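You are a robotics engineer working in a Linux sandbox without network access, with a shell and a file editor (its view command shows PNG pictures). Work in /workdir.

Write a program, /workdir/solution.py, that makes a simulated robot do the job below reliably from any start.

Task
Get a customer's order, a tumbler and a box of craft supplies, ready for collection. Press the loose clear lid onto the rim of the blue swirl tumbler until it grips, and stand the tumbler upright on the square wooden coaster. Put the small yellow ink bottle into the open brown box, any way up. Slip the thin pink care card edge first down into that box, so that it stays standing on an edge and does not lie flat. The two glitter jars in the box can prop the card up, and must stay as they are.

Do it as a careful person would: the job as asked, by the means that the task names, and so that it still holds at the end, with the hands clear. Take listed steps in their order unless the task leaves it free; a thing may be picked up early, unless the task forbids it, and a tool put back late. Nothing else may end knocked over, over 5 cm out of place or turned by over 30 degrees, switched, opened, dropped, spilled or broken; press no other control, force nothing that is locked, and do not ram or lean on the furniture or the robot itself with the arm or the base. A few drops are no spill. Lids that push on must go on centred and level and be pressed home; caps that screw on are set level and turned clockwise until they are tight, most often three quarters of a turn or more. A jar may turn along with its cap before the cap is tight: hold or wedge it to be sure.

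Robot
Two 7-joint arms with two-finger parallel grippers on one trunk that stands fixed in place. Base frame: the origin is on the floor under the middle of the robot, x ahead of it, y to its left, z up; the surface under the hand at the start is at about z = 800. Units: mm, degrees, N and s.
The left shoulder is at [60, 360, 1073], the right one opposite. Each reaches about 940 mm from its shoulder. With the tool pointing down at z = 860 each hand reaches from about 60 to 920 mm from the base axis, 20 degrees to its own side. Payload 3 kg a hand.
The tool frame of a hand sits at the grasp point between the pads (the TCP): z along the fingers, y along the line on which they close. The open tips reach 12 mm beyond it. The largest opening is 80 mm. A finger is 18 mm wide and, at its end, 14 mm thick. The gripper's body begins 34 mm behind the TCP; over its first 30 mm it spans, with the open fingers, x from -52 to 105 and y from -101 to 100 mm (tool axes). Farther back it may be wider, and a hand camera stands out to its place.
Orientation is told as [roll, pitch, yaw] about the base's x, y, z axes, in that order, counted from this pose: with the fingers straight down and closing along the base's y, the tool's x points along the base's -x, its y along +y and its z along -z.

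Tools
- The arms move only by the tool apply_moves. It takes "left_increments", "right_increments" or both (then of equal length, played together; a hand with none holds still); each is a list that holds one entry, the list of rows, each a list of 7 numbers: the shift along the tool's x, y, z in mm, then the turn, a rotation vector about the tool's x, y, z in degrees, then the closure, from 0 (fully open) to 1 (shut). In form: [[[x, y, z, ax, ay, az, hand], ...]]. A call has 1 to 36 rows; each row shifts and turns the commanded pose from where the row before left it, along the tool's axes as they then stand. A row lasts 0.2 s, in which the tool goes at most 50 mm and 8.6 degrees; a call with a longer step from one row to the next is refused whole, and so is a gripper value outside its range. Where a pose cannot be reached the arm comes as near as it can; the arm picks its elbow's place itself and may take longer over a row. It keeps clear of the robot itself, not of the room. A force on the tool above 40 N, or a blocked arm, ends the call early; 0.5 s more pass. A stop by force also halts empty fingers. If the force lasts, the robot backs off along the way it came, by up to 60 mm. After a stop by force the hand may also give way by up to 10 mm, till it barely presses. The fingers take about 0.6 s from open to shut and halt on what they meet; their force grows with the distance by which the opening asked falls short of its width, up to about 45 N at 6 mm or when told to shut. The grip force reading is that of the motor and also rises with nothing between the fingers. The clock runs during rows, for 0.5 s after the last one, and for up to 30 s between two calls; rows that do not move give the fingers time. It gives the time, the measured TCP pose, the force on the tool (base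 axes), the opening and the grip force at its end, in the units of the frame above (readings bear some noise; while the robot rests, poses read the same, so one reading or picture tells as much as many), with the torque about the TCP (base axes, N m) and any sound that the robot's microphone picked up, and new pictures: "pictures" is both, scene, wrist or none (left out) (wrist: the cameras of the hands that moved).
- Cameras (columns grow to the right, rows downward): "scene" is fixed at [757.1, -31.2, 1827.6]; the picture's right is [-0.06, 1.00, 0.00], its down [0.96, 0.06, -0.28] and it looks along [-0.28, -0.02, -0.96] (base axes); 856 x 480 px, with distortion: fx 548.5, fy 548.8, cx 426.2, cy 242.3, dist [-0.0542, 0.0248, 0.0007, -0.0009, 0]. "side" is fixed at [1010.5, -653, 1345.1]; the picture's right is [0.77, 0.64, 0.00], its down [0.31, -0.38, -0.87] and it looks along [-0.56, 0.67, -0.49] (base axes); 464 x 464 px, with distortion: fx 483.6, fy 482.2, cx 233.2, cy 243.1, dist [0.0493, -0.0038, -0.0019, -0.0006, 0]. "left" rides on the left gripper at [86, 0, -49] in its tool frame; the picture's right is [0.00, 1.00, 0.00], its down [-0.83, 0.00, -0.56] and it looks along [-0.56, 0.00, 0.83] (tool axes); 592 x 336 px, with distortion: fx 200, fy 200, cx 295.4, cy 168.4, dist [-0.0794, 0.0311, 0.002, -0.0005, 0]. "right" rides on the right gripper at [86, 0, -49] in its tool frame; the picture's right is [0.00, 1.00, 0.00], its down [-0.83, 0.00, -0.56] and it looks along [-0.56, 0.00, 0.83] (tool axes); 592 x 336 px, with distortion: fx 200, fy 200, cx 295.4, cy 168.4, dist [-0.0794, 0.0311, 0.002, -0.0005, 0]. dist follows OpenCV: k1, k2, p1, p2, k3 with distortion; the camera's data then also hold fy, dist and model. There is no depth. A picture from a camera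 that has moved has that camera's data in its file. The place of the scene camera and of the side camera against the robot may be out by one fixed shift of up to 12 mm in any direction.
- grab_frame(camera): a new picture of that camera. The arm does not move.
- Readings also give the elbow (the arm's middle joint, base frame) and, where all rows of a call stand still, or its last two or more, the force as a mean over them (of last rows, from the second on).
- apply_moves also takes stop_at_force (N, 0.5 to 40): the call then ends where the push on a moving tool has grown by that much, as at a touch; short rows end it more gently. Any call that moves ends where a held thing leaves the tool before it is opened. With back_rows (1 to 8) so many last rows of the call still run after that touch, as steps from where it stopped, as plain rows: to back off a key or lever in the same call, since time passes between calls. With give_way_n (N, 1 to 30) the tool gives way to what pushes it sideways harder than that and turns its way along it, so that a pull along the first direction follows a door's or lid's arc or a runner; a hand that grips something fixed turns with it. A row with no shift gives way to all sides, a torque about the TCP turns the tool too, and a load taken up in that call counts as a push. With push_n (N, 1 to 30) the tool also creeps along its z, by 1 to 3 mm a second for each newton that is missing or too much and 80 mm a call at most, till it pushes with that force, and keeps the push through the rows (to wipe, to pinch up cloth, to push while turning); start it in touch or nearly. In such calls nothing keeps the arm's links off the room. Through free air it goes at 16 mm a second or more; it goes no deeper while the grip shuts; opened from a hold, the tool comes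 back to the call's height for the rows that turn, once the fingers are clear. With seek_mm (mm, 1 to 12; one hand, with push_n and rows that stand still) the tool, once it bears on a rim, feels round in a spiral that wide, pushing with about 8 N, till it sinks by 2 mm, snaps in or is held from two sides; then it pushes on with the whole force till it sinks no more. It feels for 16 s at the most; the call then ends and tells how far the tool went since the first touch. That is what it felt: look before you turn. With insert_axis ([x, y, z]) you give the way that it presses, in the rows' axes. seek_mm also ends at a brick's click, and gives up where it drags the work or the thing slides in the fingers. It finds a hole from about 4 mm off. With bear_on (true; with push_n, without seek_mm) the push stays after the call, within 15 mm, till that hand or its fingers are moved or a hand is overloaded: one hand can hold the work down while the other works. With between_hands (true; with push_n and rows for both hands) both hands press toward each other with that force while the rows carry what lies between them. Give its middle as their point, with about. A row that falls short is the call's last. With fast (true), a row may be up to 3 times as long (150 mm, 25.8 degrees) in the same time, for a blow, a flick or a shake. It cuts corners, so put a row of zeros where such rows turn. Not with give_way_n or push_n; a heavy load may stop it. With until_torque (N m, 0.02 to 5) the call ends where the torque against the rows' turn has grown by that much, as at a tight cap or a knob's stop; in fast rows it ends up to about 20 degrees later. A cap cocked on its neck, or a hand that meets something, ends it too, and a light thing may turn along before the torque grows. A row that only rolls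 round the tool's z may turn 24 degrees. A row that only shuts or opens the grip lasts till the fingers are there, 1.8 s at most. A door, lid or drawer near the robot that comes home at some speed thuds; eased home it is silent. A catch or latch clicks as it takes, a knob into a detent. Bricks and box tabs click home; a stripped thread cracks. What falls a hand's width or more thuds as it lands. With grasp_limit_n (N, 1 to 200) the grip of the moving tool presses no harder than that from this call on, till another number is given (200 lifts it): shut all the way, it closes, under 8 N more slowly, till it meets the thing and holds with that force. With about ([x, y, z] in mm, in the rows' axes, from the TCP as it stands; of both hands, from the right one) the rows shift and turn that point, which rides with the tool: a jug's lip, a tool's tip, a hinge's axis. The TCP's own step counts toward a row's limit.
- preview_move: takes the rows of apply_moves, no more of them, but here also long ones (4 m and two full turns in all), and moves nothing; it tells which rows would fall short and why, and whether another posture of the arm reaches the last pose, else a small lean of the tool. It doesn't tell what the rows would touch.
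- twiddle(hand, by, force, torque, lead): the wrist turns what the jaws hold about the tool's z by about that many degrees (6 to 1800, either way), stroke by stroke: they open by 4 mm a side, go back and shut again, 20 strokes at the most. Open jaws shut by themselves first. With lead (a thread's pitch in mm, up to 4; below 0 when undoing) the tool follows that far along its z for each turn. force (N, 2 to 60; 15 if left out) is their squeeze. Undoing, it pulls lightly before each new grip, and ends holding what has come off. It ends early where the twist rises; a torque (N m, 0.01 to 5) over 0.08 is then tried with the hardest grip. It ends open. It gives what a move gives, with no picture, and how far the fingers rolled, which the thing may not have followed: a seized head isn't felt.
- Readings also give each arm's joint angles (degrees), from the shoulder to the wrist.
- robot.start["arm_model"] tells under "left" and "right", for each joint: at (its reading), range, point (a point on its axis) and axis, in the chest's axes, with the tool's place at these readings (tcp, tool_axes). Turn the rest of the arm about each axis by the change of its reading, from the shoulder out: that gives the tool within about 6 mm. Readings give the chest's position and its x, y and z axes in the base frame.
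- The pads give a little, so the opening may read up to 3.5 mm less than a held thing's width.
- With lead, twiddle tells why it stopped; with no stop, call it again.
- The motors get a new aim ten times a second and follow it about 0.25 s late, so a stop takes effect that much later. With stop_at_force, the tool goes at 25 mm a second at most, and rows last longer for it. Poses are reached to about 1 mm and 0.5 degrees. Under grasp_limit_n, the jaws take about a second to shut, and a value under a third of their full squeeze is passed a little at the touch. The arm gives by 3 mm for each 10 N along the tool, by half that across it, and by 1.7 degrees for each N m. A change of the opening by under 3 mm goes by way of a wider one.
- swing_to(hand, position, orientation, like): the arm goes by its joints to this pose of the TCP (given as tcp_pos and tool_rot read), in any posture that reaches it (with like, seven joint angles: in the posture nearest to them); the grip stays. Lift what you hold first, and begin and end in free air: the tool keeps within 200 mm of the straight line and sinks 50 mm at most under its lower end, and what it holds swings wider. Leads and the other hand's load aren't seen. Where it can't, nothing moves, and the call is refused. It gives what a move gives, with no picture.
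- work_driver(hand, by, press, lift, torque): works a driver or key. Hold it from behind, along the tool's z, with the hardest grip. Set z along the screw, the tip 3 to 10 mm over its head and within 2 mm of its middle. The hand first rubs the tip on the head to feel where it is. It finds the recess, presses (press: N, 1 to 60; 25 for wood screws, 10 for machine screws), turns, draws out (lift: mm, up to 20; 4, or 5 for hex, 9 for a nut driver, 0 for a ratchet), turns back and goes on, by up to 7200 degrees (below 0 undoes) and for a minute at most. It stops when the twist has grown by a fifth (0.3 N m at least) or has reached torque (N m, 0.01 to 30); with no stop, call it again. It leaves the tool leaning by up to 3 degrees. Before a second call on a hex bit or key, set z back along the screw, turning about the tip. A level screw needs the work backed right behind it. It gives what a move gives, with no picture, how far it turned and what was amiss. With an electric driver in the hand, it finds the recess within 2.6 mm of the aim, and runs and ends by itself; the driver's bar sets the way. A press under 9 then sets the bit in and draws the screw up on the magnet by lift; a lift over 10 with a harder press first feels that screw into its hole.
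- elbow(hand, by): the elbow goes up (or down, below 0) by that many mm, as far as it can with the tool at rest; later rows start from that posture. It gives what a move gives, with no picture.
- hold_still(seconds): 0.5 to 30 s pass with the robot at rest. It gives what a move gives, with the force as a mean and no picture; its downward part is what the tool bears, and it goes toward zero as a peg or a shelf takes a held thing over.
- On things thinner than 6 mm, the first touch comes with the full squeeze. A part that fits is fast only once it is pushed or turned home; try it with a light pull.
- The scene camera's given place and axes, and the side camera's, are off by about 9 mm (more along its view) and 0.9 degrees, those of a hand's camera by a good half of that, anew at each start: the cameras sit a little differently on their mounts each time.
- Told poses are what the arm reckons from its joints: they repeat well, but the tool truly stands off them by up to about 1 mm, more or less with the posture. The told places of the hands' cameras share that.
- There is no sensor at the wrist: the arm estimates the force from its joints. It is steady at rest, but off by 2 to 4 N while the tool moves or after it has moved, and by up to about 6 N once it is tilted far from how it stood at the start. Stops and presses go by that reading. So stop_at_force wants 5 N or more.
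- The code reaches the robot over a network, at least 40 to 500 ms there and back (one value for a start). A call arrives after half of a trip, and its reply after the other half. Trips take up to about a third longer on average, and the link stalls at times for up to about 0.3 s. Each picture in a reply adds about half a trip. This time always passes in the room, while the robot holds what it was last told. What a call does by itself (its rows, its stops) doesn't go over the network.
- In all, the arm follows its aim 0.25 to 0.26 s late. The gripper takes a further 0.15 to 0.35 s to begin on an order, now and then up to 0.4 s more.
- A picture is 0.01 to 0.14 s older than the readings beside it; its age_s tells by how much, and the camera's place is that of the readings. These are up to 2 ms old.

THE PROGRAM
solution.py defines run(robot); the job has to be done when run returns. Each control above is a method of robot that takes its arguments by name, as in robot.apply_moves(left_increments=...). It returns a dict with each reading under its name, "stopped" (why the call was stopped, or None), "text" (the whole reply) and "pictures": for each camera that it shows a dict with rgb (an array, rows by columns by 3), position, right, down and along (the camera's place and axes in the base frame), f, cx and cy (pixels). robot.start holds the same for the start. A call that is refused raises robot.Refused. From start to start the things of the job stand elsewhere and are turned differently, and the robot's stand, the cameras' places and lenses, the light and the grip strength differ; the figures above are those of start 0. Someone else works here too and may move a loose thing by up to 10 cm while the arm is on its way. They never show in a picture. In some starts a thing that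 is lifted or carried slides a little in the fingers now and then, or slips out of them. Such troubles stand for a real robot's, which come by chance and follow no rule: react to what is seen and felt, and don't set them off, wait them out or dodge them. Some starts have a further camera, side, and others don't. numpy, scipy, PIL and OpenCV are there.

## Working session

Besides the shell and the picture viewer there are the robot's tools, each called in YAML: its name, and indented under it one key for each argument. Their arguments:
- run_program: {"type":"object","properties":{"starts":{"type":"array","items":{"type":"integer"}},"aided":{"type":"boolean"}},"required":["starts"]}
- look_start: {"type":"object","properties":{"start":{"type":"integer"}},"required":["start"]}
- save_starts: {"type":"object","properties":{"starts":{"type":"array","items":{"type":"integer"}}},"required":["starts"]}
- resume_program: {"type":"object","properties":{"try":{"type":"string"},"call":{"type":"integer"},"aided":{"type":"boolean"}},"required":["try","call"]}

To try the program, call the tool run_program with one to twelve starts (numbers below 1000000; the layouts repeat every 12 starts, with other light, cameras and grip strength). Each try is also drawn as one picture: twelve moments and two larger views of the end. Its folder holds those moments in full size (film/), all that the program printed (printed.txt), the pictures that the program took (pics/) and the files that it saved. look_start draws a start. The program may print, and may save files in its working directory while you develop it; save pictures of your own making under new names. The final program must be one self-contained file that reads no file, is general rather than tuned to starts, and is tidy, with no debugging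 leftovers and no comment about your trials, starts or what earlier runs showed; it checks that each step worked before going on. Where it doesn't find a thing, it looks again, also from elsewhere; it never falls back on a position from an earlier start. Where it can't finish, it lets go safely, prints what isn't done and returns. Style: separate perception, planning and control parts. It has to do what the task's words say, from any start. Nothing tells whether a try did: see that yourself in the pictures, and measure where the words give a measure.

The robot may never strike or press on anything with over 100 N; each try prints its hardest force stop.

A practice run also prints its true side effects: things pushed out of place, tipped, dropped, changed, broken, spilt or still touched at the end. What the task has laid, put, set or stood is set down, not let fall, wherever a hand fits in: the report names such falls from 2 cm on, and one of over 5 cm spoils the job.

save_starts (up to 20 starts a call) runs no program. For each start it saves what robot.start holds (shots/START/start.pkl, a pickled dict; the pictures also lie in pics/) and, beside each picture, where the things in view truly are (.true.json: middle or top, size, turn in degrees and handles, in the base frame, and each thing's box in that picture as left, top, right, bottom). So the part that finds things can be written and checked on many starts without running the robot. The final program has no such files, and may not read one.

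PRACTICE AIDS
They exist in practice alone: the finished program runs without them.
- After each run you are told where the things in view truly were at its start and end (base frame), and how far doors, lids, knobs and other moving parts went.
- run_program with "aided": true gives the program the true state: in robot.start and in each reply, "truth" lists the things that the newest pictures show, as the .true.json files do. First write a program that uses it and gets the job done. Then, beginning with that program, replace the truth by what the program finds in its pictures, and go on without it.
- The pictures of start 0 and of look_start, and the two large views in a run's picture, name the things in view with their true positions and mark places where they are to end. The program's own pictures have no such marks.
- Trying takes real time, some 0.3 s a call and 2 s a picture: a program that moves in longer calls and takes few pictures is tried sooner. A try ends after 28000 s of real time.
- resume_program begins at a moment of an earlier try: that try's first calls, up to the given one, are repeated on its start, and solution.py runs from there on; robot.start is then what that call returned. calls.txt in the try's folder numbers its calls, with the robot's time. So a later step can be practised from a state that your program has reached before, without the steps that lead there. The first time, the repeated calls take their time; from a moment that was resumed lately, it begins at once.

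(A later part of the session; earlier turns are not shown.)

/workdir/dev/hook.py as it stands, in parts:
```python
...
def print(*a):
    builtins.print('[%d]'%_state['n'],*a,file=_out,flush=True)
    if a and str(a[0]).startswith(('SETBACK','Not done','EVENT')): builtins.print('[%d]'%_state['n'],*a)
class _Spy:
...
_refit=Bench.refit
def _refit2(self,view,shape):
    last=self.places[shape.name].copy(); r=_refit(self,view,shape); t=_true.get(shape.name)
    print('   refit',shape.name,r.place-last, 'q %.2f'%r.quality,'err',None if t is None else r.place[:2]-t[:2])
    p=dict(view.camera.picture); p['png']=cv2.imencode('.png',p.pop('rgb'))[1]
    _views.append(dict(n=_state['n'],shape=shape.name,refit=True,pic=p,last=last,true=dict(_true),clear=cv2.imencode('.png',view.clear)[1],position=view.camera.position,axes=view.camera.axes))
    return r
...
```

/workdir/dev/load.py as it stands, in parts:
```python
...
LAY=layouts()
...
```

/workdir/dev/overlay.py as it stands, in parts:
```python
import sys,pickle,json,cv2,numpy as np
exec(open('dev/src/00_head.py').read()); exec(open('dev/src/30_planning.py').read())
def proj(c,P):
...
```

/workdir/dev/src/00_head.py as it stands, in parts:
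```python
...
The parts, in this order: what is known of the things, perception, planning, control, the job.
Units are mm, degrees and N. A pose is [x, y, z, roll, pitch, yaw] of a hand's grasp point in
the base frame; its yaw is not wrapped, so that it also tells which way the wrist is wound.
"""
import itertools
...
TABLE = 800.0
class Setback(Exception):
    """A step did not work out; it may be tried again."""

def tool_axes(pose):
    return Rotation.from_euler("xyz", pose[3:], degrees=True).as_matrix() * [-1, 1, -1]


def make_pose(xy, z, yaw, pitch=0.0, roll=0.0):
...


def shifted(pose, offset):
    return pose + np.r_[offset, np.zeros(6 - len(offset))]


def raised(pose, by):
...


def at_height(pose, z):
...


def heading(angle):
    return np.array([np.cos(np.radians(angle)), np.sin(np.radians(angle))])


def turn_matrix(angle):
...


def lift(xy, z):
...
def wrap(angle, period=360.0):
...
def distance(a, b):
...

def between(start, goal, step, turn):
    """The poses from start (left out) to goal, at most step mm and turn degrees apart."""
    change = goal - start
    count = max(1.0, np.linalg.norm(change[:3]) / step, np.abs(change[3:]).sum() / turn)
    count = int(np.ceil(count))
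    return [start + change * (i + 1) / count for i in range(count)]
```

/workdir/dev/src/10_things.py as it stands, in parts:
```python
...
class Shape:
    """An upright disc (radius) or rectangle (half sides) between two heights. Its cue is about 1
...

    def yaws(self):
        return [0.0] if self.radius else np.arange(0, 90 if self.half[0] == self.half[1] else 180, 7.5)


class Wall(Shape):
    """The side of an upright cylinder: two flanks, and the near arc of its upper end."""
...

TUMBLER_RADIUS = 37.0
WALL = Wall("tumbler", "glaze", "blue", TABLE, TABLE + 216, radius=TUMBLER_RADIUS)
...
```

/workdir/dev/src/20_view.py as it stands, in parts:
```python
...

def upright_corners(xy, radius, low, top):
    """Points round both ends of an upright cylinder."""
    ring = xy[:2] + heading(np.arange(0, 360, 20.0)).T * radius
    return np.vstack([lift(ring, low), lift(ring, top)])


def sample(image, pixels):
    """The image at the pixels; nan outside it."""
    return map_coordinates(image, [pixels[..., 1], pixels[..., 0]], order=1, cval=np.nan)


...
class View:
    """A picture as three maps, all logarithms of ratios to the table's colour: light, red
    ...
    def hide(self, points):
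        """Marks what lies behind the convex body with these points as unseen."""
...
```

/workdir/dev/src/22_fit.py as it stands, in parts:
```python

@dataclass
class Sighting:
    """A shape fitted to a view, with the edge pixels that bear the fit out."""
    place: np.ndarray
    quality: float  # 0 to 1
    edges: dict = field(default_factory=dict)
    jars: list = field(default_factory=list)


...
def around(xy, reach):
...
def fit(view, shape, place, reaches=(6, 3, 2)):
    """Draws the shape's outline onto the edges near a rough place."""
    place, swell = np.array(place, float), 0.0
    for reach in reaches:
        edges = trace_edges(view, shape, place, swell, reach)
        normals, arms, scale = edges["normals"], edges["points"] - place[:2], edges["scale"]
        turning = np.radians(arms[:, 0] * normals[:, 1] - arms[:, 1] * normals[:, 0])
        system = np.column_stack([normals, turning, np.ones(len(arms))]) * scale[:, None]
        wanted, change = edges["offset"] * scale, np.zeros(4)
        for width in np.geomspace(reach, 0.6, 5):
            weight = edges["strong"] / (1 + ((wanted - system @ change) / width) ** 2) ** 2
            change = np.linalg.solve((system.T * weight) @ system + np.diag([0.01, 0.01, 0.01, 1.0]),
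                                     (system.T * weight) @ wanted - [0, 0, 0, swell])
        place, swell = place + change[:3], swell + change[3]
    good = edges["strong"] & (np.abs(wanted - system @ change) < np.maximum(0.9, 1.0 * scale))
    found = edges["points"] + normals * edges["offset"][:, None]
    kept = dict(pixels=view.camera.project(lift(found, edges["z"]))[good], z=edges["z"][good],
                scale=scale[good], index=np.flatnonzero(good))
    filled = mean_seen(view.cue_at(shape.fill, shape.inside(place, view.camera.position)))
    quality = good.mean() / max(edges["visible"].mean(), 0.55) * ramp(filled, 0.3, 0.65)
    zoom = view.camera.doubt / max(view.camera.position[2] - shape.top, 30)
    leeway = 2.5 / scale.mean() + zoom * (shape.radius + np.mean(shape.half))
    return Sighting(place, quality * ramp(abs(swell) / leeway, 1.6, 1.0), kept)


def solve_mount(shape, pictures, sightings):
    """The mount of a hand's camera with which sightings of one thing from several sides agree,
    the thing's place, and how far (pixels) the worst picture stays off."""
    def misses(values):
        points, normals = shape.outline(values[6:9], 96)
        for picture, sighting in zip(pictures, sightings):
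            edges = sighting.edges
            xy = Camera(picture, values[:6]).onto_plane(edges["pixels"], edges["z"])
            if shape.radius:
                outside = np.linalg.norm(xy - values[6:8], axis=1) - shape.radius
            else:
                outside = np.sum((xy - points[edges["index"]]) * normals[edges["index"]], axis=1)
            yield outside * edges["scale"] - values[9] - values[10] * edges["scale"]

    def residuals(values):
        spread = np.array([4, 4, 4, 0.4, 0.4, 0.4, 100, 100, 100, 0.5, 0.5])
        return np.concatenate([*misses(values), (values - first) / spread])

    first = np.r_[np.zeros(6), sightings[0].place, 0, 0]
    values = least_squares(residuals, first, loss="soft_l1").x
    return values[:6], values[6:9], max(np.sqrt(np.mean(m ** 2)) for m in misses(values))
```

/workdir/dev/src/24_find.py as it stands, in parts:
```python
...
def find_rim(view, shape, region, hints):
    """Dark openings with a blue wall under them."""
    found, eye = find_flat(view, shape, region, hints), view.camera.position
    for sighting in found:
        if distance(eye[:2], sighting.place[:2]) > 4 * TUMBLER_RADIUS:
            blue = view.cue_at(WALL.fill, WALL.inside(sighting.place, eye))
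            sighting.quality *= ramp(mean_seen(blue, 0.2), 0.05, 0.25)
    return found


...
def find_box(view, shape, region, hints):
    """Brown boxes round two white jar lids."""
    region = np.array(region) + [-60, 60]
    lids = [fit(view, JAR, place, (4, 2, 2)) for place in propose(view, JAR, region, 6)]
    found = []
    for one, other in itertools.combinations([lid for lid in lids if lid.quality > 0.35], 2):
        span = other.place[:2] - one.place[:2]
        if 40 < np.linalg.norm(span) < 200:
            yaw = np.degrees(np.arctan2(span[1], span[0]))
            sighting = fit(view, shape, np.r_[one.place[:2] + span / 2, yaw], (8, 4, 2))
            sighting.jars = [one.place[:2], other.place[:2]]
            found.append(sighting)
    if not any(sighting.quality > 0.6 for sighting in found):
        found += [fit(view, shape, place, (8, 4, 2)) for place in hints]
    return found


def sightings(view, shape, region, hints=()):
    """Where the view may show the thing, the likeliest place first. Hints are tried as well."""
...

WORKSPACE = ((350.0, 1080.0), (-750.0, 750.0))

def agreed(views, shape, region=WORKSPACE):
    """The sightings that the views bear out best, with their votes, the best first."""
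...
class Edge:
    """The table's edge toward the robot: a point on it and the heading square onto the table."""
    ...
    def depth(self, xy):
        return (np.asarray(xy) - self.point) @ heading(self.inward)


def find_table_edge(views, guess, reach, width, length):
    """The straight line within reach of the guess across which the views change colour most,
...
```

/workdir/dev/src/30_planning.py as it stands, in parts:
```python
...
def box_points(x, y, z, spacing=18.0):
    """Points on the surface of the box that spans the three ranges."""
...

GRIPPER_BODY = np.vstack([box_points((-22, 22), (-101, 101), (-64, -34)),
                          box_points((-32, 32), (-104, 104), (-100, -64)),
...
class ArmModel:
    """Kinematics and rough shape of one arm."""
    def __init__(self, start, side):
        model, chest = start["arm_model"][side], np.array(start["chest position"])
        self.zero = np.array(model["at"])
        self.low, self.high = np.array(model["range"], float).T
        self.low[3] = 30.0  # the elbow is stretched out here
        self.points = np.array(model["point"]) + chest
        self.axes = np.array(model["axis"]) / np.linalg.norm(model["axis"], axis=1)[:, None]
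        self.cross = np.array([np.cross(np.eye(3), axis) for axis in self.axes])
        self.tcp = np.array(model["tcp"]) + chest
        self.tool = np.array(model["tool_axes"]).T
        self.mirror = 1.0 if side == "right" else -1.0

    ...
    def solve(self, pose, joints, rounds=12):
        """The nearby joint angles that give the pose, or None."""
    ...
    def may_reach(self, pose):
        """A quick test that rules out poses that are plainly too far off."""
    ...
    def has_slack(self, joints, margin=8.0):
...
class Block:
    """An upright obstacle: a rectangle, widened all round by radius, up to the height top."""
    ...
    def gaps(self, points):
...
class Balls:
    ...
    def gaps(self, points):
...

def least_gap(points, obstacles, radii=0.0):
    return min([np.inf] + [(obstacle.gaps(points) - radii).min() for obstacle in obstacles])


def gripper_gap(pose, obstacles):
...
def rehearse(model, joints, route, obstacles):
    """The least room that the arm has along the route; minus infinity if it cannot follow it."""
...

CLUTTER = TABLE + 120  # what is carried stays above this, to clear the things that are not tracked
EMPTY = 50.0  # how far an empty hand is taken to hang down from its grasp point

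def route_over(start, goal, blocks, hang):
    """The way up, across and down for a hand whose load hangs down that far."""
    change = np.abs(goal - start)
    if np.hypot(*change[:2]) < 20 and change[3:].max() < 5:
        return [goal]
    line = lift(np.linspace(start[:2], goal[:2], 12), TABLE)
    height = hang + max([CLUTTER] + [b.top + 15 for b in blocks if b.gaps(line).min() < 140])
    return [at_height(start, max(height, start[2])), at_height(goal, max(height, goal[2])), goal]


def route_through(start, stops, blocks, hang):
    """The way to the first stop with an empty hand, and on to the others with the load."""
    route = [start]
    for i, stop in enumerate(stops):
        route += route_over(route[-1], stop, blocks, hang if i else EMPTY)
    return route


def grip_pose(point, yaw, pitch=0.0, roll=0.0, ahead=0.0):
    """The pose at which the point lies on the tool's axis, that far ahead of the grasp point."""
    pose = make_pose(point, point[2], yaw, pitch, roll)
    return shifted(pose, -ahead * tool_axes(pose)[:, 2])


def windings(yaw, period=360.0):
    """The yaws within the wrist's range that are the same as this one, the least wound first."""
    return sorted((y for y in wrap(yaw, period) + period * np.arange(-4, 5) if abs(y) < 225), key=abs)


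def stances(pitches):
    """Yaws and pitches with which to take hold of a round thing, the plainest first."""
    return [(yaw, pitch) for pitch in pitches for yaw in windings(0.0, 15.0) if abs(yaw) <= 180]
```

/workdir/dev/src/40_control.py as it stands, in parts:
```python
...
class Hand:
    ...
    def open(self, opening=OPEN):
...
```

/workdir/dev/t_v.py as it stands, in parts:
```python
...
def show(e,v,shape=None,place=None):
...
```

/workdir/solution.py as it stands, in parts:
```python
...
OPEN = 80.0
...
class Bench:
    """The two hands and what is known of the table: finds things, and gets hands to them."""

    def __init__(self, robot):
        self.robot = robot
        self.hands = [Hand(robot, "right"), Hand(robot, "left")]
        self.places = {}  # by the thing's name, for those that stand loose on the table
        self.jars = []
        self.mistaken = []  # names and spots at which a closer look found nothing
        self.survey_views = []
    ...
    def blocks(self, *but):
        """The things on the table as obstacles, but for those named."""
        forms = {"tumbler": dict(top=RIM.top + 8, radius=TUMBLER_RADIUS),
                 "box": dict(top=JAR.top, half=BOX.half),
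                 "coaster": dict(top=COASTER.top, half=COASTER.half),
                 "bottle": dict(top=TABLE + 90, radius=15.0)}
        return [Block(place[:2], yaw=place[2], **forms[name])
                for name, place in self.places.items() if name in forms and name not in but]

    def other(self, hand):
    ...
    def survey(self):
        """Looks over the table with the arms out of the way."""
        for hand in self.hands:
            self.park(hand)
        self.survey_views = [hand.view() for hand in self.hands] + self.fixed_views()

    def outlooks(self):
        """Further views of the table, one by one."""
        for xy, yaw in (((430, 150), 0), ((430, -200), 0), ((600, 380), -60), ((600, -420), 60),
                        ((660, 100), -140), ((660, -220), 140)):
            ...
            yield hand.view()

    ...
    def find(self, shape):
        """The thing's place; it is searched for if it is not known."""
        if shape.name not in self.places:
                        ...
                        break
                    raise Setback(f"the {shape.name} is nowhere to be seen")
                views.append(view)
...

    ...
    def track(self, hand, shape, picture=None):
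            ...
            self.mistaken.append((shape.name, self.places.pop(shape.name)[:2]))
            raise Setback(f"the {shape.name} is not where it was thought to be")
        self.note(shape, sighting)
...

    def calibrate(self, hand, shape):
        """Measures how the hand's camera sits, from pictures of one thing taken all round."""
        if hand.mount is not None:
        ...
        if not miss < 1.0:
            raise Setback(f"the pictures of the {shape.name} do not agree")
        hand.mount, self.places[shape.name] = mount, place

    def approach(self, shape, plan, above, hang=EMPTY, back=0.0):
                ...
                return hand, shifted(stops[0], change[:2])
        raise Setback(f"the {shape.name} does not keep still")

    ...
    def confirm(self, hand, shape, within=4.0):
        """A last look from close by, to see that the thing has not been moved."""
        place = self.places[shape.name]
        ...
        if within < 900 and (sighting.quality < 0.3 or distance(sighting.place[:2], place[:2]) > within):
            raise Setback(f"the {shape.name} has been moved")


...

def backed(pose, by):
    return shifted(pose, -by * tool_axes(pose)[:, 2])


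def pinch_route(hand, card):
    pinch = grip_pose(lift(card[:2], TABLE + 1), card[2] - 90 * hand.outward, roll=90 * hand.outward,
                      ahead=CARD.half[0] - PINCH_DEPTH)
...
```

```bash
cd /workdir/dev; cat load.py t_plan0.py; python - <<'E'
import json,glob
for s in range(12):
    f=sorted(glob.glob(f'/workdir/shots/{s}/pics/*scene.true.json'))[0]
    d=json.load(open(f))
    d=d if isinstance(d,list) else d.get('things',d)
    print(s,' '.join(f"{t['name'].split()[-1][:4] if 'ink' not in t['name'] else t['name'][:3]}({t['centre'][0]:.0f},{t['centre'][1]:.0f})" for t in d if 'centre' in t))
    if s==0:
        for t in d: print('   ',t['name'],t.get('size'))
E
```

```text
from data import *
import os
for f in sorted(glob.glob('/workdir/dev/src/*.py')): exec(compile(open(f).read(),f,'exec'))
np.set_printoptions(precision=2,suppress=True,linewidth=200)
LAY=layouts()
def draw(v,shape,place,im=None,col=(0,255,0)):
    im=v.camera.picture['rgb'].copy() if im is None else im
    p,n=shape.outline(np.array(place,float),48); z=np.where(np.sum(n*(v.camera.position[:2]-p),1)>0,shape.low,shape.top)
    for u in v.camera.project(lift(p,z)): cv2.circle(im,tuple(np.int32(np.round(u))),0,col,1)
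    return im
def pic(path):
    d=json.load(open(path[:-4]+'.json')); d['rgb']=cv2.imread(path)[...,::-1].copy(); return d
from load import *
class Fake:
    def __init__(s,k): s.start=pickle.load(open(f'/workdir/shots/{k}/start.pkl','rb'))
for k in (0,8,1,5):
    j=Job(Fake(k)); j.places={n:np.array(p,float) for n,p in LAY[k].items()}
    B=j.blocks(); lid,rim=j.places['lid'],j.places['tumbler']
    for h in j.hands:
        h.pose=make_pose((420,450*h.outward),1200,0); h.joints=h.model.solve(h.pose,h.joints,40)
        out=[]
        for pitch in (0,10,-10,20,-20):
          for yaw in range(-180,181,15):
            g=grip_pose(lift(lid[:2],LID.top-BRIM),yaw,pitch,ahead=LID_GRIP); s=grip_pose(lift(rim[:2],RIM.top+BRIM),yaw,pitch,ahead=LID_GRIP)
            gg=gripper_gap(g,B)
            if gg>0: out.append((pitch,yaw,round(gg),rehearse(h.model,h.joints,route_through(h.pose,[g],B,50),B).__round__(0),rehearse(h.model,h.joints,route_through(h.pose,[s],B,50),B).__round__(0)))
        print(k,h.side,' '.join('p%d y%d g%d:%s/%s'%(*o[:3],*['-' if not np.isfinite(x) else int(x) for x in o[3:]]) for o in out if o[3]>0)[:600])
0 tumb(591,-220) coas(719,-238) yel(670,240) box(750,0) card(620,-3) ink(670,240) lid(750,45) lid(750,-45) jar(750,45) jar(750,-45) swit(950,304) lid(590,-100) sock(950,253) arm(950,95)
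    blue swirl tumbler [74.0, 74.0, 217.0]
    wooden coaster [100.0, 100.0, 12.0]
    yellow ink bottle [29.0, 29.0, 86.0]
    packing box [250.0, 100.0, 88.0]
    care card [127.0, 76.0, 2.0]
    gift carton [244.0, 94.0]
    ink bottle cap [22.0, 21.0, 34.0]
    lid [38.0, 38.0, 13.0]
    lid [38.0, 38.0, 13.0]
    glitter jar [44.0, 44.0, 86.0]
    glitter jar [44.0, 44.0, 86.0]
    turner switch None
    tumbler lid [75.0, 73.0, 15.0]
    drive socket None
    turner arm [65.0, 65.0, 334.0]
1 tumb(525,62) coas(940,-269) yel(570,290) box(650,50) card(470,257) ink(570,290) lid(650,95) swit(850,354) ink(715,-246) lid(650,5) ink(711,-301) jar(650,95) sock(850,303) lid(490,-50) ink(710,-358)
2 tumb(493,-403) coas(544,-240) yel(620,240) box(700,0) card(490,187) lid(700,45) ink(620,240) lid(700,-45) jar(700,45) jar(700,-45) lid(540,-100) ink(765,-296) swit(900,304) ink(761,-351) arm(900,95)
3 tumb(546,-286) coas(634,-449) yel(620,190) box(700,-50) card(505,120) ink(620,190) lid(700,-5) jar(700,-5) lid(700,-95) swit(900,254) jar(700,-95) sock(900,203)
4 tumb(539,-324) coas(654,-236) yel(620,290) box(700,50) card(560,140) ink(620,290) lid(700,95) lid(700,5) swit(900,354) jar(700,95) ink(765,-246) ink(761,-301) ink(760,-358) sock(900,303)
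5 tumb(620,-150) coas(589,-285) yel(620,290) box(700,50) card(519,203) ink(761,-301) ink(765,-246) ink(620,290) ink(761,-358) ink(763,-419) lid(700,95) ink(847,-273) tea(761,-301) whi(765,-246) blu(761,-358)
6 tumb(499,-282) coas(650,-321) yel(620,240) box(700,0) card(508,241) lid(540,-100) ink(765,-296) ink(761,-351) lid(700,45) ink(620,240) ink(761,-408) lid(700,-45) whi(765,-296) tea(761,-351) ink(763,-469)
7 tumb(592,-340) coas(714,-461) yel(670,190) box(750,-50) card(552,242) ink(670,190) lid(750,-5) lid(590,-150) jar(750,-5) swit(950,254) lid(750,-95)
8 tumb(522,-212) coas(657,-447) yel(620,240) box(700,0) card(513,231) lid(700,45) ink(620,240) lid(700,-45) jar(700,45) ink(765,-296) ink(761,-351) jar(700,-45) ink(761,-408)
9 tumb(560,-326) coas(478,-192) yel(570,290) box(650,50) card(472,180) ink(711,-301) ink(711,-358) ink(715,-246) ink(713,-419) swit(850,354) ink(570,290) tea(711,-301) blu(711,-358) ink(712,-476) whi(715,-246)
10 tumb(540,-373) coas(547,-171) yel(620,290) box(700,50) card(552,122) ink(620,290) lid(700,95) lid(700,5) jar(700,95) swit(900,354)
11 tumb(679,-314) coas(602,-178) yel(620,290) box(700,50) card(570,119) ink(761,-301) ink(761,-358) ink(765,-246) lid(700,95) ink(620,290) ink(763,-419) lid(700,5) tea(761,-301) ink(762,-476) blu(761,-358) whi(765,-246)
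```

```bash
cd /workdir; ls runs | tr '\n' ' '; echo; grep -h "EVENT" runs/*/trace.txt | head -20; cat > dev/slides.py <<'E'
import sys,re,glob,numpy as np
for f in sorted(glob.glob('/workdir/runs/%s*/trace.txt'%(sys.argv[1] if len(sys.argv)>1 else ''))):
    last={}
    for l in open(f):
        m=re.match(r'\[(\d+)\]\s+true (\w+) \[(.*?)\]\s+in (\w+) \[(.*?)\] w ([\d.]+)',l)
        if not m: continue
        k=m[2]; p=np.array(m[3].split(),float); r=np.array(m[5].split(),float); w=float(m[6])
        held={'lid':70<w<77,'tumbler':67<w<77,'bottle':8<w<31,'card':w<4}.get(k)
        if held and k in last and np.linalg.norm(last[k][0]-r)>1.5 and int(m[1])-last[k][1]<12: print(f.split('/')[-2],m[1],k,last[k][0],'->',r,p,w)
        if held: last[k]=(r,int(m[1]))
        else: last.pop(k,None)
E
python dev/slides.py 0 | tail -30
```

```text
002_start0 003_start4 004_start4 005_start4 006_start4 007_start4 008_start4 009_start4 010_start4 011_start4 012_start20 012_start21 012_start22 012_start23 013_start24 013_start25 013_start26 013_start27 013_start28 013_start29 013_start30 013_start31 014_start25 014_start28 015_start25 016_start25 017_start25 018_start25 019_start25 019_start28 020_start28 020_start34 021_start28 021_start34 022_start34 022_start36 022_start38 022_start39 022_start41 022_start42 022_start43 022_start44 
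[29] EVENT (-1.9 -2.5) 7.5 | (-1.0 -2.4) 7.7 | (0.0 -1.8) 7.6 | (1.4 -2.5) 7.6 | (1.9 -2.3) 7.8
[55] EVENT (-2.2 -0.9) 7.6 | (-1.0 -1.2) 1.1 | (0.7 -1.1) 7.5 | (0.9 -0.5) 7.4 | (2.2 -0.8) 7.4
[85] EVENT (-1.9 0.1) 7.4 | (-0.6 0.6) 7.8 | (-0.2 0.2) 7.6 | (1.2 0.2) 7.2 | (2.7 -0.2) 7.5
[112] EVENT (-2.5 1.2) 7.8 | (-0.8 1.5) 7.8 | (0.0 0.9) 7.7 | (1.3 0.9) 7.9 | (2.3 1.4) 7.7
[12] EVENT -2 -2: True 1.4 p 0.2 | 0 -2: False 9.2 p 7.2 | 2 -2: False 7.4 p 4.9
[30] EVENT -2 0: False 6.5 p 4.6 | 0 0: True 2.0 p -0.1 | 2 0: True 1.6 p 0.3
[44] EVENT -2 2: False 6.2 p 2.4 | 0 2: True 1.3 p -0.0 | 2 2: False 8.2 p 6.5
[21] EVENT 0 0: .... 1.2 p -0.3 | -2 0: .... 1.3 p 0.2 | 2 0: .... 1.4 p 0.0
[42] EVENT 0 -2: .... 1.4 p 0.1 | -2 -2: ..X 7.2 p 1.9 | 2 -2: .... 1.6 p 0.2
[60] EVENT 0 2: .... 0.9 p -0.0 | -2 2: ..X 8.4 p 5.2 | 2 2: .... 2.0 p 0.2
[19] EVENT 0 0: .... 1.2 p 0.2 | -2 0: .... 1.8 p 0.2 | 2 0: .... 1.4 p -0.2
[45] EVENT 0 -2: .... 1.3 p -0.2 | -2 -2: .... 1.4 p 0.1 | 2 -2: .... 1.5 p 0.1
[64] EVENT 0 2: .... 2.1 p 0.0 | -2 2: .... 1.8 p -0.1 | 2 2: .... 1.6 p 0.1
[111] EVENT moved card [552. 242. 801. -30.   0.] [595. 206. 801. -28.   0.]  in left [-55.1  -9.4  24.6] w 29.4
[35] EVENT None stopped in row 7 (left hand): the held thing left the tool; the commanded pose is now the measured one
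016_start25 11 tumbler [ -2.7   0.6 123.4] -> [ -7.    1.8 129.3] [528.  62. 909.  29.   2.] 73.5
018_start25 18 tumbler [ -2.9  -0.3 123.8] -> [ -0.   -0.2 124.4] [526.  62. 908.  29.   0.] 73.2
018_start25 26 tumbler [ -0.   -0.2 124.4] -> [ -0.9   0.7 123.3] [526.  61. 909.  29.   1.] 73.2
018_start25 44 tumbler [ -2.3   1.  123.4] -> [ -0.5   0.7 123.5] [527.  61. 909.  29.   1.] 72.3
018_start25 50 tumbler [ -0.5   0.7 123.5] -> [ -1.   -0.8 125.1] [525.  63. 908.  29.   0.] 72.3
018_start25 56 tumbler [ -1.   -0.8 125.1] -> [ -1.6  -1.5 123.8] [524.  62. 909.  29.   1.] 72.3
019_start28 44 lid [-0.7  0.7 12.1] -> [-0.6 -0.5 13.3] [ 539. -324. 1019.  -96.    0.] 73.2
022_start34 102 bottle [ 0.4 -0.6 20.6] -> [ 1.7  0.3 21.5] [695. 148. 987. 180.   1.] 21.4
022_start39 150 card [ 0.2  1.4 50.4] -> [ 1.7  0.8 48.9] [ 526.  137. 1001.   25.   89.] 1.8
```

```bash
cd /workdir; tail -14 runs/022_start44/trace.txt | cut -c1-220; sed -n 30,37p runs/022_start44/calls.txt | cut -c1-260; cat runs/022_start44/printed.txt | tail -5 | cut -c1-300; ls runs/022_start44; python - <<'E'
import json,glob
seen={}
for s in range(12):
  for f in sorted(glob.glob(f'/workdir/shots/{s}/pics/*.true.json')):
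    d=json.load(open(f)); d=d if isinstance(d,list) else d.get('things',d)
    for t in d:
        if t['name']=='packing box' and 'centre' in t: b=t['centre']
  if s in (1,5):
    for f in sorted(glob.glob(f'/workdir/shots/{s}/pics/*.true.json')):
      d=json.load(open(f)); d=d if isinstance(d,list) else d.get('things',d)
      for t in d:
        if 'centre' in t and (s,t['name']) not in seen:
            seen[s,t['name']]=1
            if s==1: print(t['name'],[round(v) for v in t['centre']],t.get('size'))
E
```

```text
[17]    see tumbler (array([ 512. , -208.9,   -0. ]), 'q 1.00', 'err', array([-10. ,   3.1]))
[17]    see tumbler (array([ 512. , -208.9,   -0. ]), 'q 1.00', 'err', array([-10. ,   3.1]))
[18]    at left [ 537.8 -111.1  950.8    0.1  -19.6  -45.1] [ 14.  25.  31. 114. -26.  27.  17.]
[20]    see lid (array([ 538.2, -102.4,    0. ]), 'q 0.69', 'err', array([-1.8, -2.4]))
[21]    at left [534.8 -99.3 949.2  -0.  -20.1 -45.1] [ 13.  24.  31. 116. -25.  25.  16.]
[23]    see lid (array([ 539.9, -101.3,    0. ]), 'q 0.64', 'err', array([-0.1, -1.3]))
[26]    refit lid [ 0.8 -0.2  0. ] q 0.62 err [ 0.7 -1.4]
[32]       true lid [ 539. -101.  808.  -90.    0.]  in left [ 1.9 -0.3 12.1] w 73.1
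[34]       true lid [ 540. -100.  838.  -90.    0.]  in left [ 1.8  0.7 12. ] w 73.1
[35]       true lid [ 543. -102.  807.  -97.    0.] 
[35]        apply_moves stopped: stopped in row 7 (left hand): the held thing left the tool; the commanded pose is now the measured one heard: None
[35] EVENT None stopped in row 7 (left hand): the held thing left the tool; the commanded pose is now the measured one
[35] SETBACK close_tumbler the left hand was stopped: stopped in row 7 (left hand): the held thing left the tool; the commanded pose is now the measured one
[35] END {'tumbler': array([ 522., -212.,  908.,   38.,    0.]), 'coaster': array([ 657., -447.,  806., -123.,    0.]), 'bottle': array([620., 240., 843.,   0.,   0.]), 'box': array([700.,   0., 844., -90.,   0.]), 'card
30 43.4 s apply_moves
31 44.1 s apply_moves
32 45.8 s apply_moves
33 46.7 s apply_moves
34 47.9 s apply_moves
35 49.8 s apply_moves
[35] EVENT None stopped in row 7 (left hand): the held thing left the tool; the commanded pose is now the measured one
[35] SETBACK close_tumbler the left hand was stopped: stopped in row 7 (left hand): the held thing left the tool; the commanded pose is now the measured one
calls.txt
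film
film.png
pics
printed.txt
solution.py
trace.txt
views.pkl
blue swirl tumbler [525, 62, 908] [74.0, 74.0, 217.0]
wooden coaster [940, -269, 806] [100.0, 100.0, 12.0]
yellow ink bottle [570, 290, 843] [29.0, 29.0, 86.0]
packing box [650, 50, 844] [250.0, 100.0, 88.0]
care card [470, 257, 801] [127.0, 76.0, 2.0]
ink bottle cap [570, 290, 873] [22.0, 21.0, 34.0]
lid [650, 95, 887] [38.0, 38.0, 13.0]
turner switch [850, 354, 941] None
glitter jar [650, 95, 847] [44.0, 44.0, 86.0]
drive socket [850, 303, 896] None
tumbler lid [490, -50, 807] [75.0, 73.0, 15.0]
```

View /workdir/shots/1/pics/000_scene.png

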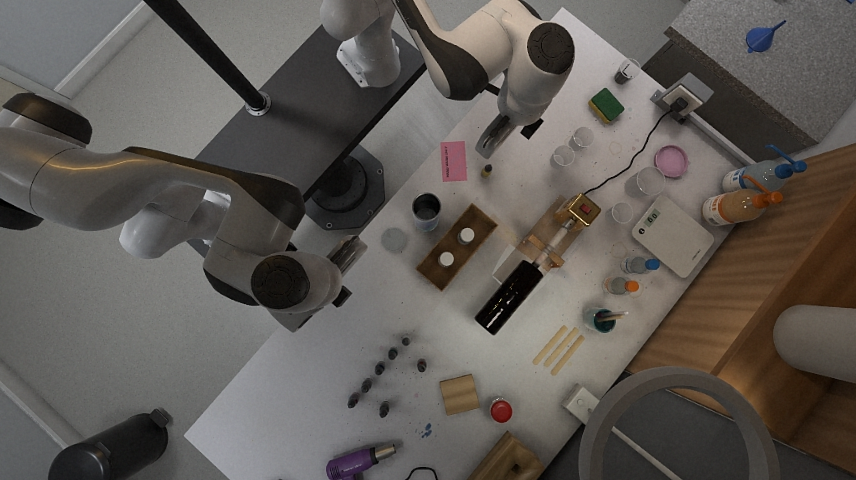

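```bash
cd /workdir/dev; cp -r src src_old; python - <<'E'
import re
def sub(f,a,b,n=1):
    s=open(f).read(); assert s.count(a)>=1,(f,a); open(f,'w').write(s.replace(a,b) if n==0 else s.replace(a,b,n))
f='src/00_head.py'
sub(f,'''Units are mm, degrees and N. A pose is [x, y, z, roll, pitch, yaw] of a hand's grasp point in
the base frame; its yaw is not wrapped, so that it also tells which way the wrist is wound.
''','''Units are mm, degrees and N. A pose is [x, y, z, roll, pitch, yaw] of a hand's grasp point in the
base frame: the tool, pointing down, leans by the rotation vector [roll, pitch, 0] and then turns
by yaw about the vertical. The yaw is not wrapped, so it also tells how the wrist is wound.
''')
sub(f,'''def tool_axes(pose):
    return Rotation.from_euler("xyz", pose[3:], degrees=True).as_matrix() * [-1, 1, -1]
''','''def attitude(pose):
    return Rotation.from_rotvec([0, 0, pose[5]], degrees=True) * Rotation.from_rotvec(
        [pose[3], pose[4], 0], degrees=True)


def tool_axes(pose):
    return attitude(pose).as_matrix() * [-1, 1, -1]


def read_pose(position, angles, near_yaw):
    """The pose for a position and angles as the robot tells them."""
    turn = Rotation.from_euler("xyz", angles, degrees=True)
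    yaw = 2 * np.degrees(np.arctan2(*turn.as_quat()[2:]))
    lean = (Rotation.from_rotvec([0, 0, -yaw], degrees=True) * turn).as_rotvec(degrees=True)
    return np.r_[position, lean[:2], near_yaw + wrap(yaw - near_yaw)]
''')
sub(f,'''def heading(angle):''','''def backed(pose, by):
    """The pose that far back along the tool."""
    return shifted(pose, -by * tool_axes(pose)[:, 2])


def heading(angle):''')
sub(f,'''    return pose + np.r_[offset, np.zeros(6 - len(offset))]''','''    """A pose or a place, moved by an offset in its first two or three numbers."""
    return pose + np.r_[offset, np.zeros(len(pose) - len(offset))]''')
f='src/10_things.py'
sub(f,'''    def yaws(self):
''','''    def corners(self, place, top, margin):
        """Points round the thing as it stands on the table up to that height, with a margin."""
        if self.radius:
            ring = heading(np.arange(0, 360, 20.0)).T * (self.radius + margin)
        else:
            ring = np.array([[1, 1], [1, -1], [-1, 1], [-1, -1]]) * np.add(self.half, margin)
        ring = place[:2] + ring @ turn_matrix(place[2]).T
        return np.vstack([lift(ring, TABLE), lift(ring, top)])

    def yaws(self):
''')
s=open(f).read(); i=s.index('TUMBLER_RADIUS = 37.0')
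open(f,'w').write(s[:i]+'''WALL = Wall("tumbler", "glaze", "blue", TABLE, TABLE + 216, radius=37.0)
RIM = Shape("tumbler", "black", "dark", TABLE + 217, TABLE + 217, radius=33.0)
LID = Shape("lid", "smoky", "grey", TABLE + 8, TABLE + 15, radius=37.0, band=3.5)
COASTER = Shape("coaster", "wood", "wood", TABLE + 12, TABLE + 12, half=(50.0, 50.0))
RAISED_WALL = Wall("tumbler", "glaze", "blue", COASTER.top, COASTER.top + 216, radius=WALL.radius)
CARD = Shape("card", "pink", "pink", TABLE + 1, TABLE + 2, half=(63.5, 38.0))
BOX = Shape("box", "brown", "brown", TABLE, TABLE + 88, half=(125.0, 50.0))
JAR = Shape("jar", "white", "white", TABLE + 83, TABLE + 93, radius=19.0, band=4.0)
CAP = Shape("bottle", "dark", "dark", TABLE + 56, TABLE + 70, radius=10.7)

BRIM = 8.0  # the thickness of the lid's brim
PLUG = 7.5  # how far the lid reaches into the tumbler
BOX_FLOOR = TABLE + 4
BOTTLE_TOP = TABLE + 90
CLUTTER = TABLE + 120  # what is carried stays above this, to clear the things that are not tracked

# The widths at which the fingers stand when they hold a thing
GRIP_WIDTHS = {"lid": (70.0, 77.0), "tumbler": (67.0, 77.0), "bottle": (8.0, 31.0),
               "card": (0.6, 4.0)}

''')
f='src/20_view.py'
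s=open(f).read(); i=s.index('def upright_corners'); j=s.index('def sample(')
open(f,'w').write(s[:i]+s[j:])
sub('src/24_find.py','TUMBLER_RADIUS','WALL.radius',0)

f='src/30_planning.py'
s=open(f).read()
i=s.index('@dataclass\nclass Balls'); j=s.index('def least_gap')
s=s[:i]+s[j:]
i=s.index('CLUTTER = TABLE + 120')
s=s[:i]+'''def route_over(start, goal, blocks, hang):
    """The way up, across and down for a hand whose load hangs down that far."""
    change = np.abs(goal - start)
    if np.hypot(*change[:2]) < 20 and change[3:].max() < 5:
        return [goal]
    line = lift(np.linspace(start[:2], goal[:2], 12), TABLE)
    height = hang + max([CLUTTER] + [b.top + 15 for b in blocks if b.gaps(line).min() < 140])
    return [at_height(start, max(height, start[2])), at_height(goal, max(height, goal[2])), goal]


def choose(options, blocks, wanted=20.0, last_hang=0.0):
    """Of the options (a hand and the poses that it is to visit), the first that leaves the wanted
    room all the way, or else the roomiest. On its last leg the hand has a load that hangs down
    by last_hang."""
    best, most = None, 4.0
    for hand, stops in options:
        if min(gripper_gap(stop, blocks) for stop in stops) <= most:
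            continue
        if not all(hand.model.may_reach(stop) for stop in stops):
            continue
        route = [hand.pose]
        for stop in stops:
            hang = max(hand.hang(), last_hang * (stop is stops[-1]))
            route += route_over(route[-1], stop, blocks, hang)
        room = rehearse(hand.model, hand.joints, route, blocks)
        if room >= wanted:
            return hand, stops
        if room > most + 1:
            best, most = (hand, stops), room
    if best is None:
        raise Setback("no way to reach the place was found")
    return best


def grip_pose(point, yaw, pitch=0.0, roll=0.0, ahead=0.0):
    """The pose at which the point lies on the tool's axis, that far ahead of the grasp point."""
    return backed(make_pose(point, point[2], yaw, pitch, roll), ahead)


def windings(yaw, period=360.0):
    """The yaws within the wrist's range that are the same as this one, the least wound first."""
    yaws = wrap(yaw, period) + period * np.arange(-15, 16)
    return sorted(yaws[np.abs(yaws) < 230], key=abs)


def stances(hands, *pitch_groups):
    """Hands, yaws and pitches with which to take hold of a round thing, the plainest first."""
    return [(hand, yaw, pitch) for pitches in pitch_groups for hand in hands
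            for pitch in pitches for yaw in windings(0.0, 15.0) if abs(yaw) <= 180]

'''
s=s.replace('''GRIPPER_BODY = ''','''OPEN = 80.0  # the widest opening
FINGERTIP = 12.3  # beyond the grasp point
GRIPPER_BODY = ''')
open(f,'w').write(s)
E
cat > src/32_visits.py <<'E'

# Each of the following gives options for choose. Where a hand works on a thing, its first pose is
# the one from which it looks at it.

def vantages(hands, shape, place, turn=0.0, up=0.0):
    """Poses from which a hand's camera sees the thing well: a box across its long side, a wall
    from some way off, other things from above."""
    back, above = {WALL: (80, 55), RAISED_WALL: (80, 55), RIM: (0, 110)}.get(shape, (0, 160))
    yaws = np.add(place[2] + 90, [0, 15, -15]) if shape is BOX else [0, 30, -30, 60, -60]
    for pitch, hand, more, yaw in itertools.product((0, -20, -40), hands, (0, 90, 180), yaws):
        yaw = wrap(yaw, 180) + turn
        point = lift(place[:2] - back * heading(yaw), shape.top)
        pose = grip_pose(point, yaw, pitch, ahead=above + up + more)
        if pose[2] > CLUTTER + hand.hang() - 20:
            yield hand, [pose]


def circuit_poses(hand, xy, yaw, z):
    """Poses over a thing, about that yaw and height, for measuring the camera's mount."""
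    for up, back, turn in itertools.product((0, 50, 110), (0, 30, -30), (0, 20, -20)):
        yield hand, [make_pose(xy + back * heading(yaw + turn), z + up, yaw + turn)]


def lid_visits(hands, lid, rim):
    """Look, grasp the brim with the very fingertips, and bring the lid onto the rim."""
    onto_rim = lift(rim[:2] - lid[:2], RIM.top + BRIM - LID.top)
    for hand, yaw, pitch in stances(hands, (0,), (10, -10), (20, -20)):
        grasp = grip_pose(lift(lid[:2], LID.top - BRIM / 2), yaw, pitch, ahead=9.5)
        yield hand, [raised(grasp, 130), grasp, shifted(grasp, onto_rim)]


def lid_entry(seat, rim):
    """The poses that bring a lid home: it is tilted so that one side of its plug dips into the
    rim, pushed against the wall there, levelled, and centred."""
    yaw, pitch = seat[5], seat[4]
    brink = rim[:2] + heading(yaw) * RIM.radius
    toe = (lift(brink, RIM.top - PLUG) - seat[:3]) @ tool_axes(seat)
    poses = []
    for ahead, height, tilt in ((-7, 20, 13), (-7, 7, 13), (-7, -3, 13), (5, -3, 13), (5.5, -4, 0),
                                (0, -5.5, 0)):
        pose = make_pose(brink + heading(yaw) * ahead, RIM.top + height, yaw, pitch + tilt)
        poses.append(shifted(pose, -tool_axes(pose) @ toe))
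    return poses


def press_visits(hands, rim):
    """Touch the middle of the lid on the tumbler with shut fingers."""
    top = lift(rim[:2], RIM.top + BRIM)
    for hand, yaw, pitch in [(hands[0], hands[0].pose[5], 0)] + stances(hands, (0,), (15, -15)):
        yield hand, [grip_pose(top, yaw, pitch, ahead=FINGERTIP)]


def tumbler_visits(hands, wall, place, coaster):
    """Look, grasp the tumbler under its lid, and stand it on the coaster. It is held from above
    if the coaster can be reached so, else from the side."""
    onto_coaster = lift(coaster[:2] - place[:2], COASTER.top - wall.low)
    for hand, yaw, pitch in stances(hands, (0,), (10, -10)):
        grasp = grip_pose(lift(place[:2], wall.top - (11 if pitch else 16)), yaw, pitch,
                          ahead=5 if pitch else 0)
        look = shifted(grasp, lift(-80 * heading(yaw), 70))
        yield hand, [look, grasp, shifted(grasp, onto_coaster)]
    for hand, aside in itertools.product(hands, (0, 15, -15, 30, -30)):
        first, last = (bearing(hand.model.shoulder, xy) + aside - 180 * hand.outward
                       for xy in (place, coaster))
        grasp = grip_pose(lift(place[:2], wall.top - 30), first, 90, ahead=6)
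        stand = grip_pose(lift(coaster[:2], RAISED_WALL.top - 30), last, 90, ahead=6)
        yield hand, [shifted(backed(grasp, 120), [0, 0, 20]), grasp, stand]


def bottle_visits(hand, bottle, yaw):
    """Look, and grasp the bottle's cap, at that yaw if it can be."""
    for _, yaw, _ in [(hand, yaw, 0)] + stances([hand], (0,)):
        grasp = make_pose(bottle, CAP.top - 6, yaw)
        yield hand, [raised(grasp, 100), grasp]


def berth_visits(hands, box):
    """Stand the bottle in an end of the box, the fingers closing across the box."""
    ends = [box[:2] + heading(box[2]) * side * (BOX.half[0] - 30) for side in (-1, 1)]
    for hand in hands:
        for end in sorted(ends, key=lambda xy: distance(xy, hand.model.shoulder)):
            for yaw in windings(box[2], 180):
                yield hand, [make_pose(end, CAP.top - 6 + BOX_FLOOR - TABLE, yaw)]


OVERHUNG = 25.0  # how far inside the table's edge the card's middle lies when it is taken
INSIDE = 75.0  # and when it is turned
PINCH_DEPTH = 14.0
LEVEL_POSTURE = np.array([40.0, 40, 10, 145, -110, 100, 90])  # with the hand on its side
DOWN_POSTURE = np.array([15.0, 10, 5, 100, 0, 75, -60])


def pinch_route(hand, card):
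    """The way by which a hand on its side comes to pinch the end of an overhanging card."""
    pinch = grip_pose(lift(card[:2], TABLE + 1), card[2] - 90 * hand.outward,
                      roll=90 * hand.outward, ahead=CARD.half[0] - PINCH_DEPTH)
    return [raised(backed(pinch, 50), 150), backed(pinch, 50), pinch]


def plan_pinch(hands, card, edge, blocks):
    """The hand that is to take the card, and the card's place at the table's edge for that."""
    table = Block(edge.point + heading(edge.inward) * 1000, TABLE, (1000, 2000), yaw=edge.inward)
    abreast = edge.at_depth(card[:2], OVERHUNG)
    asides = sorted(range(-240, 241, 30), key=abs)
    for hand, aside, slant in itertools.product(hands, asides, (20, 28, 12)):
        place = np.r_[abreast + heading(edge.inward + 90) * aside,
                      edge.inward + slant * hand.outward]
        route = pinch_route(hand, place)
        if not 100 < place[1] * hand.outward < 320 or gripper_gap(route[-1], [table]) < 8:
            continue
        joints = hand.model.solve(route[0], LEVEL_POSTURE, rounds=40)
        if hand.model.has_slack(joints, 12) and rehearse(hand.model, joints, route, blocks) > 25:
            return hand, place
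    raise Setback("there is no room at the table's edge to take the card")


def next_slide(card, goal, edge):
    """Where to slide the card next on its way to the goal, and whether it is to turn on the way;
    None once it is there. It is only turned while it lies wholly on the table, near the edge."""
    askew = abs(wrap(goal[2] - card[2], 180))
    astray = abs((goal - card)[:2] @ heading(edge.inward + 90))
    depth = edge.depth(card[:2])
    if askew < 8:
        return None if astray < 15 and abs(depth - OVERHUNG) < 3 else (goal, False)
    return np.r_[edge.at_depth(goal[:2], INSIDE), goal[2]], -13 < depth - INSIDE < 20


def slide_visits(hand, card, goal, turning, edge):
    """Look, set both fingertips on the card, and slide it: spread along it, so that it turns with
    them, or close together across it. Near the edge they bear on the half that has the table
    under it."""
    turn = 1.08 * wrap(goal[2] - card[2], 180) * turning  # the card lags a little
    inward = heading(edge.inward + wrap(card[2] - edge.inward, 180))
    near_edge = min(edge.depth(goal[:2]), edge.depth(card[:2])) < 50
    offset = inward * (25 if near_edge else 0)
    yaws = windings(card[2] + 90, 180) if turning else windings(card[2], 180) + windings(card[2], 15)
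    for yaw in yaws:
        start = make_pose(card[:2] + offset, CARD.top + FINGERTIP, yaw)
        yield hand, [raised(start, 110), start, make_pose(goal[:2] + offset, start[2], yaw + turn)]


def slot_visits(hand, box, jars):
    """Slip the card down between the jars and a long wall, leaning a little, till its edge is
    just over the floor."""
    middle = box[:2] + heading(box[2]) * ((np.mean(jars, axis=0) - box[:2]) @ heading(box[2]))
    sides = sorted((heading(box[2] + turn) for turn in (90, -90)), key=lambda side: side[0])
    for side, lean, yaw in itertools.product(sides, (6.0, -6.0), windings(box[2], 180)):
        foot = lift(middle + side * (34.5 + 0.75 * lean), BOX_FLOOR + 10)
        roll = lean * np.sign(side @ heading(yaw + 90))
        slot = grip_pose(foot, yaw, roll=roll, ahead=2 * CARD.half[0] - PINCH_DEPTH)
        yield hand, [backed(slot, 125), slot]

E
cat > src/40_control.py <<'E'

# ----------------------------------------------------------------------------------------------
# Control
# ----------------------------------------------------------------------------------------------

@dataclass
class Load:
    """A thing in a hand."""
    name: str
    grasp: np.ndarray  # the pose in which it was taken
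    corners: np.ndarray  # in the tool's axes


class Hand:
    """One arm with its gripper and camera, and their newest readings."""

    def __init__(self, robot, side):
        self.robot, self.side = robot, side
        self.outward = 1.0 if side == "left" else -1.0
        self.model = ArmModel(robot.start, side)
        self.mount = None  # of the camera, once measured
        self.opening = OPEN  # as last asked for
        self.load = None
        self.sounds = ""
        self.read(robot.start, 0.0)

    def read(self, reply, near_yaw):
        self.pose = read_pose(reply[self.side + "_tcp_pos"], reply[self.side + "_tool_rot"],
                              near_yaw)
        self.joints = np.array(reply[self.side + "_joint angles"])
        self.width = reply[self.side + "_width"]
        self.force = np.array(reply[self.side + "_force"])
        self.sounds += str(reply.get("heard") or "")
        self.stopped = reply["stopped"]
        if self.load and ("left the tool" in str(self.stopped) or not self.holds(self.load.name)):
            name, self.load = self.load.name, None
            raise Setback(f"the {name} has slipped out of the {self.side} hand")

    def holds(self, name):
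        least, most = GRIP_WIDTHS[name]
        return least <= self.width <= most

    def hang(self):
        """How far the hand, with its load, reaches down from the grasp point."""
        depth = -(self.load.corners @ tool_axes(self.pose)[2]).min() if self.load else 0.0
        return max(depth, 50.0)

    def play(self, poses, **options):
        """One call through the poses."""
        rows = []
        for start, goal in zip([self.pose] + poses, poses):
            axes = tool_axes(start)
            turn = Rotation.from_matrix(axes.T @ tool_axes(goal)).as_rotvec(degrees=True)
            rows.append(np.r_[axes.T @ (goal - start)[:3], turn, 1 - self.opening / OPEN].tolist())
        reply = self.robot.apply_moves(**{self.side + "_increments": [rows]}, **options)
        self.read(reply, (self.pose[5] + poses[-1][5]) / 2)

    def follow(self, route, step=40.0, turn=7.0, **options):
        """Moves through the route's poses. Tells whether nothing stopped it."""
        poses = []
        for goal in route:
            poses += between(poses[-1] if poses else self.pose, goal, step, turn)
        for i in range(0, len(poses), 30):
            self.play(poses[i:i + 30], **options)
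            if self.stopped:
                return False
        return True

    def move(self, *route, step=40.0, **options):
        """Moves through free air."""
        if not self.follow(route, step, **options):
            raise Setback(f"the {self.side} hand has met something")
        if distance(self.pose[:3], route[-1][:3]) > 12:
            raise Setback(f"the {self.side} hand did not get where it should")

    def settle(self, pose, within=1.0):
        """Moves to a pose close by and trims what is left over."""
        self.move(pose, step=15)
        for _ in range(3):
            left = pose - self.pose
            if np.hypot(*left[:2]) > within or np.abs(left[3:]).max() > 0.4:
                self.play([self.pose + 0.7 * left])

    def lower(self, by, force=6.0, step=3.0):
        """Goes straight down until it meets something. Tells whether it did."""
        return not self.follow([raised(self.pose, -by)], step, stop_at_force=force)

    def rise(self, by, step=20.0):
        self.move(raised(self.pose, by), step=step)

    def swing(self, pose, like):
        """Goes to the pose by the joints, into the posture nearest to like."""
        angles = attitude(pose).as_euler("xyz", degrees=True)
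        try:
            reply = self.robot.swing_to(hand=self.side, position=pose[:3].tolist(),
                                        orientation=angles.tolist(), like=like.tolist())
        except self.robot.Refused as refusal:
            raise Setback(f"the {self.side} arm cannot swing round: {refusal}") from refusal
        self.read(reply, pose[5])
        if self.stopped:
            raise Setback(f"the {self.side} hand has met something")

    def open(self, opening=OPEN):
        self.opening, self.load = opening, None
        self.play([self.pose])

    def take(self, name, corners, force=200.0):
        """Shuts the fingers on the thing with these corners."""
        self.opening = 0.0
        self.play([self.pose], grasp_limit_n=force)
        self.play([self.pose] * 2)
        if not self.holds(name):
            raise Setback(f"the {self.side} hand did not get hold of the {name}")
        self.load = Load(name, self.pose, (corners - self.pose[:3]) @ tool_axes(self.pose))

    def picture(self):
        """A picture taken once the hand has come to rest."""
        self.play([self.pose])
        return self.robot.grab_frame(camera=self.side)["pictures"][self.side]

    def view(self, picture=None):
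        """What the hand's camera sees, but for the hand itself and its load."""
        view = View(picture or self.picture(), self.mount)
        inner, slack = self.width / 2, 7.0 if self.mount is None else 2.5
        parts = [box_points((-30, 24), (-100, 100), (-40, -33), 200)]
        for sign in (-1, 1):
            tip = box_points((-9 - slack, 9 + slack), (inner - slack, inner + 15 + slack),
                             (-6, 12 + slack), 50)
            root = box_points((-12, 12 + slack), (inner - slack, inner + 28 + slack),
                              (-34, -30), 50)
            parts.append(np.vstack([tip, root]) * [1, sign, 1])
        for part in parts + ([self.load.corners] if self.load else []):
            view.hide(part @ tool_axes(self.pose).T + self.pose[:3])
        return view

E
cat > src/50_bench.py <<'E'

class Bench:
    """The two hands and what is known of the table: finds things, and gets hands to them."""

    def __init__(self, robot):
        self.robot = robot
        self.hands = [Hand(robot, "right"), Hand(robot, "left")]
        self.busy = self.hands[0]  # the hand that was last sent out
        self.places = {}  # by the thing's name, where it last stood on the table
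        self.jars = []
        self.mistaken = []  # names and spots at which a closer look found nothing
        self.survey_views = []

    def standing(self):
        """The places of the things that are not in a hand."""
        held = [hand.load.name for hand in self.hands if hand.load]
        return {name: place for name, place in self.places.items() if name not in held}

    def blocks(self, *but):
        """The things on the table as obstacles, but for those named."""
        forms = {"tumbler": dict(top=RAISED_WALL.top + BRIM, radius=WALL.radius),
                 "box": dict(top=JAR.top, half=BOX.half),
                 "coaster": dict(top=COASTER.top, half=COASTER.half),
                 "bottle": dict(top=BOTTLE_TOP, radius=15.0)}
        if distance(self.places.get("tumbler", [0, 0])[:2], self.places.get("coaster", [0, 0])[:2]) > 50:
            forms["tumbler"]["top"] = RIM.top + BRIM
        return [Block(place[:2], yaw=place[2], **forms[name])
                for name, place in self.standing().items() if name in forms and name not in but]

    def nearest_hands(self, place):
        return sorted(self.hands, key=lambda hand: distance(hand.model.shoulder, place[:2]))

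    # Getting about

    def park(self, hand):
        rest = make_pose((420, 450 * hand.outward), TABLE + 400, 0)
        if distance(hand.pose, rest) > 20:
            hand.move(at_height(hand.pose, max(hand.pose[2], RAISED_WALL.top + 65)), rest)

    def travel(self, hand, pose):
        self.park(self.hands[hand is self.hands[0]])
        self.busy = hand
        if not hand.load:
            hand.opening = OPEN
        hand.move(*route_over(hand.pose, pose, self.blocks(), hand.hang()))

    # Finding things

    def survey(self):
        """Looks over the table with the arms out of the way."""
        for hand in self.hands:
            self.park(hand)
        scene = self.robot.grab_frame(camera="scene")["pictures"]["scene"]
        self.survey_views = [hand.view() for hand in self.hands] + [View(scene)]

    def outlooks(self):
        """Further views of the table, one by one."""
        for xy, yaw in (((430, 150), 0), ((430, -200), 0), ((600, 380), -60), ((600, -420), 60),
                        ((660, 100), -140), ((660, -220), 140)):
            hand = self.nearest_hands(xy)[0]
            self.travel(hand, make_pose(xy, TABLE + 300, yaw))
            yield hand.view()

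    def pick_out(self, shape, views, least):
        """Notes the place on which the views agree, if there is one. A place at which a closer
        look has found nothing counts for less."""
        def weight(entry):
            votes, sighting = entry
            misses = sum(name == shape.name and distance(xy, sighting.place[:2]) < 40
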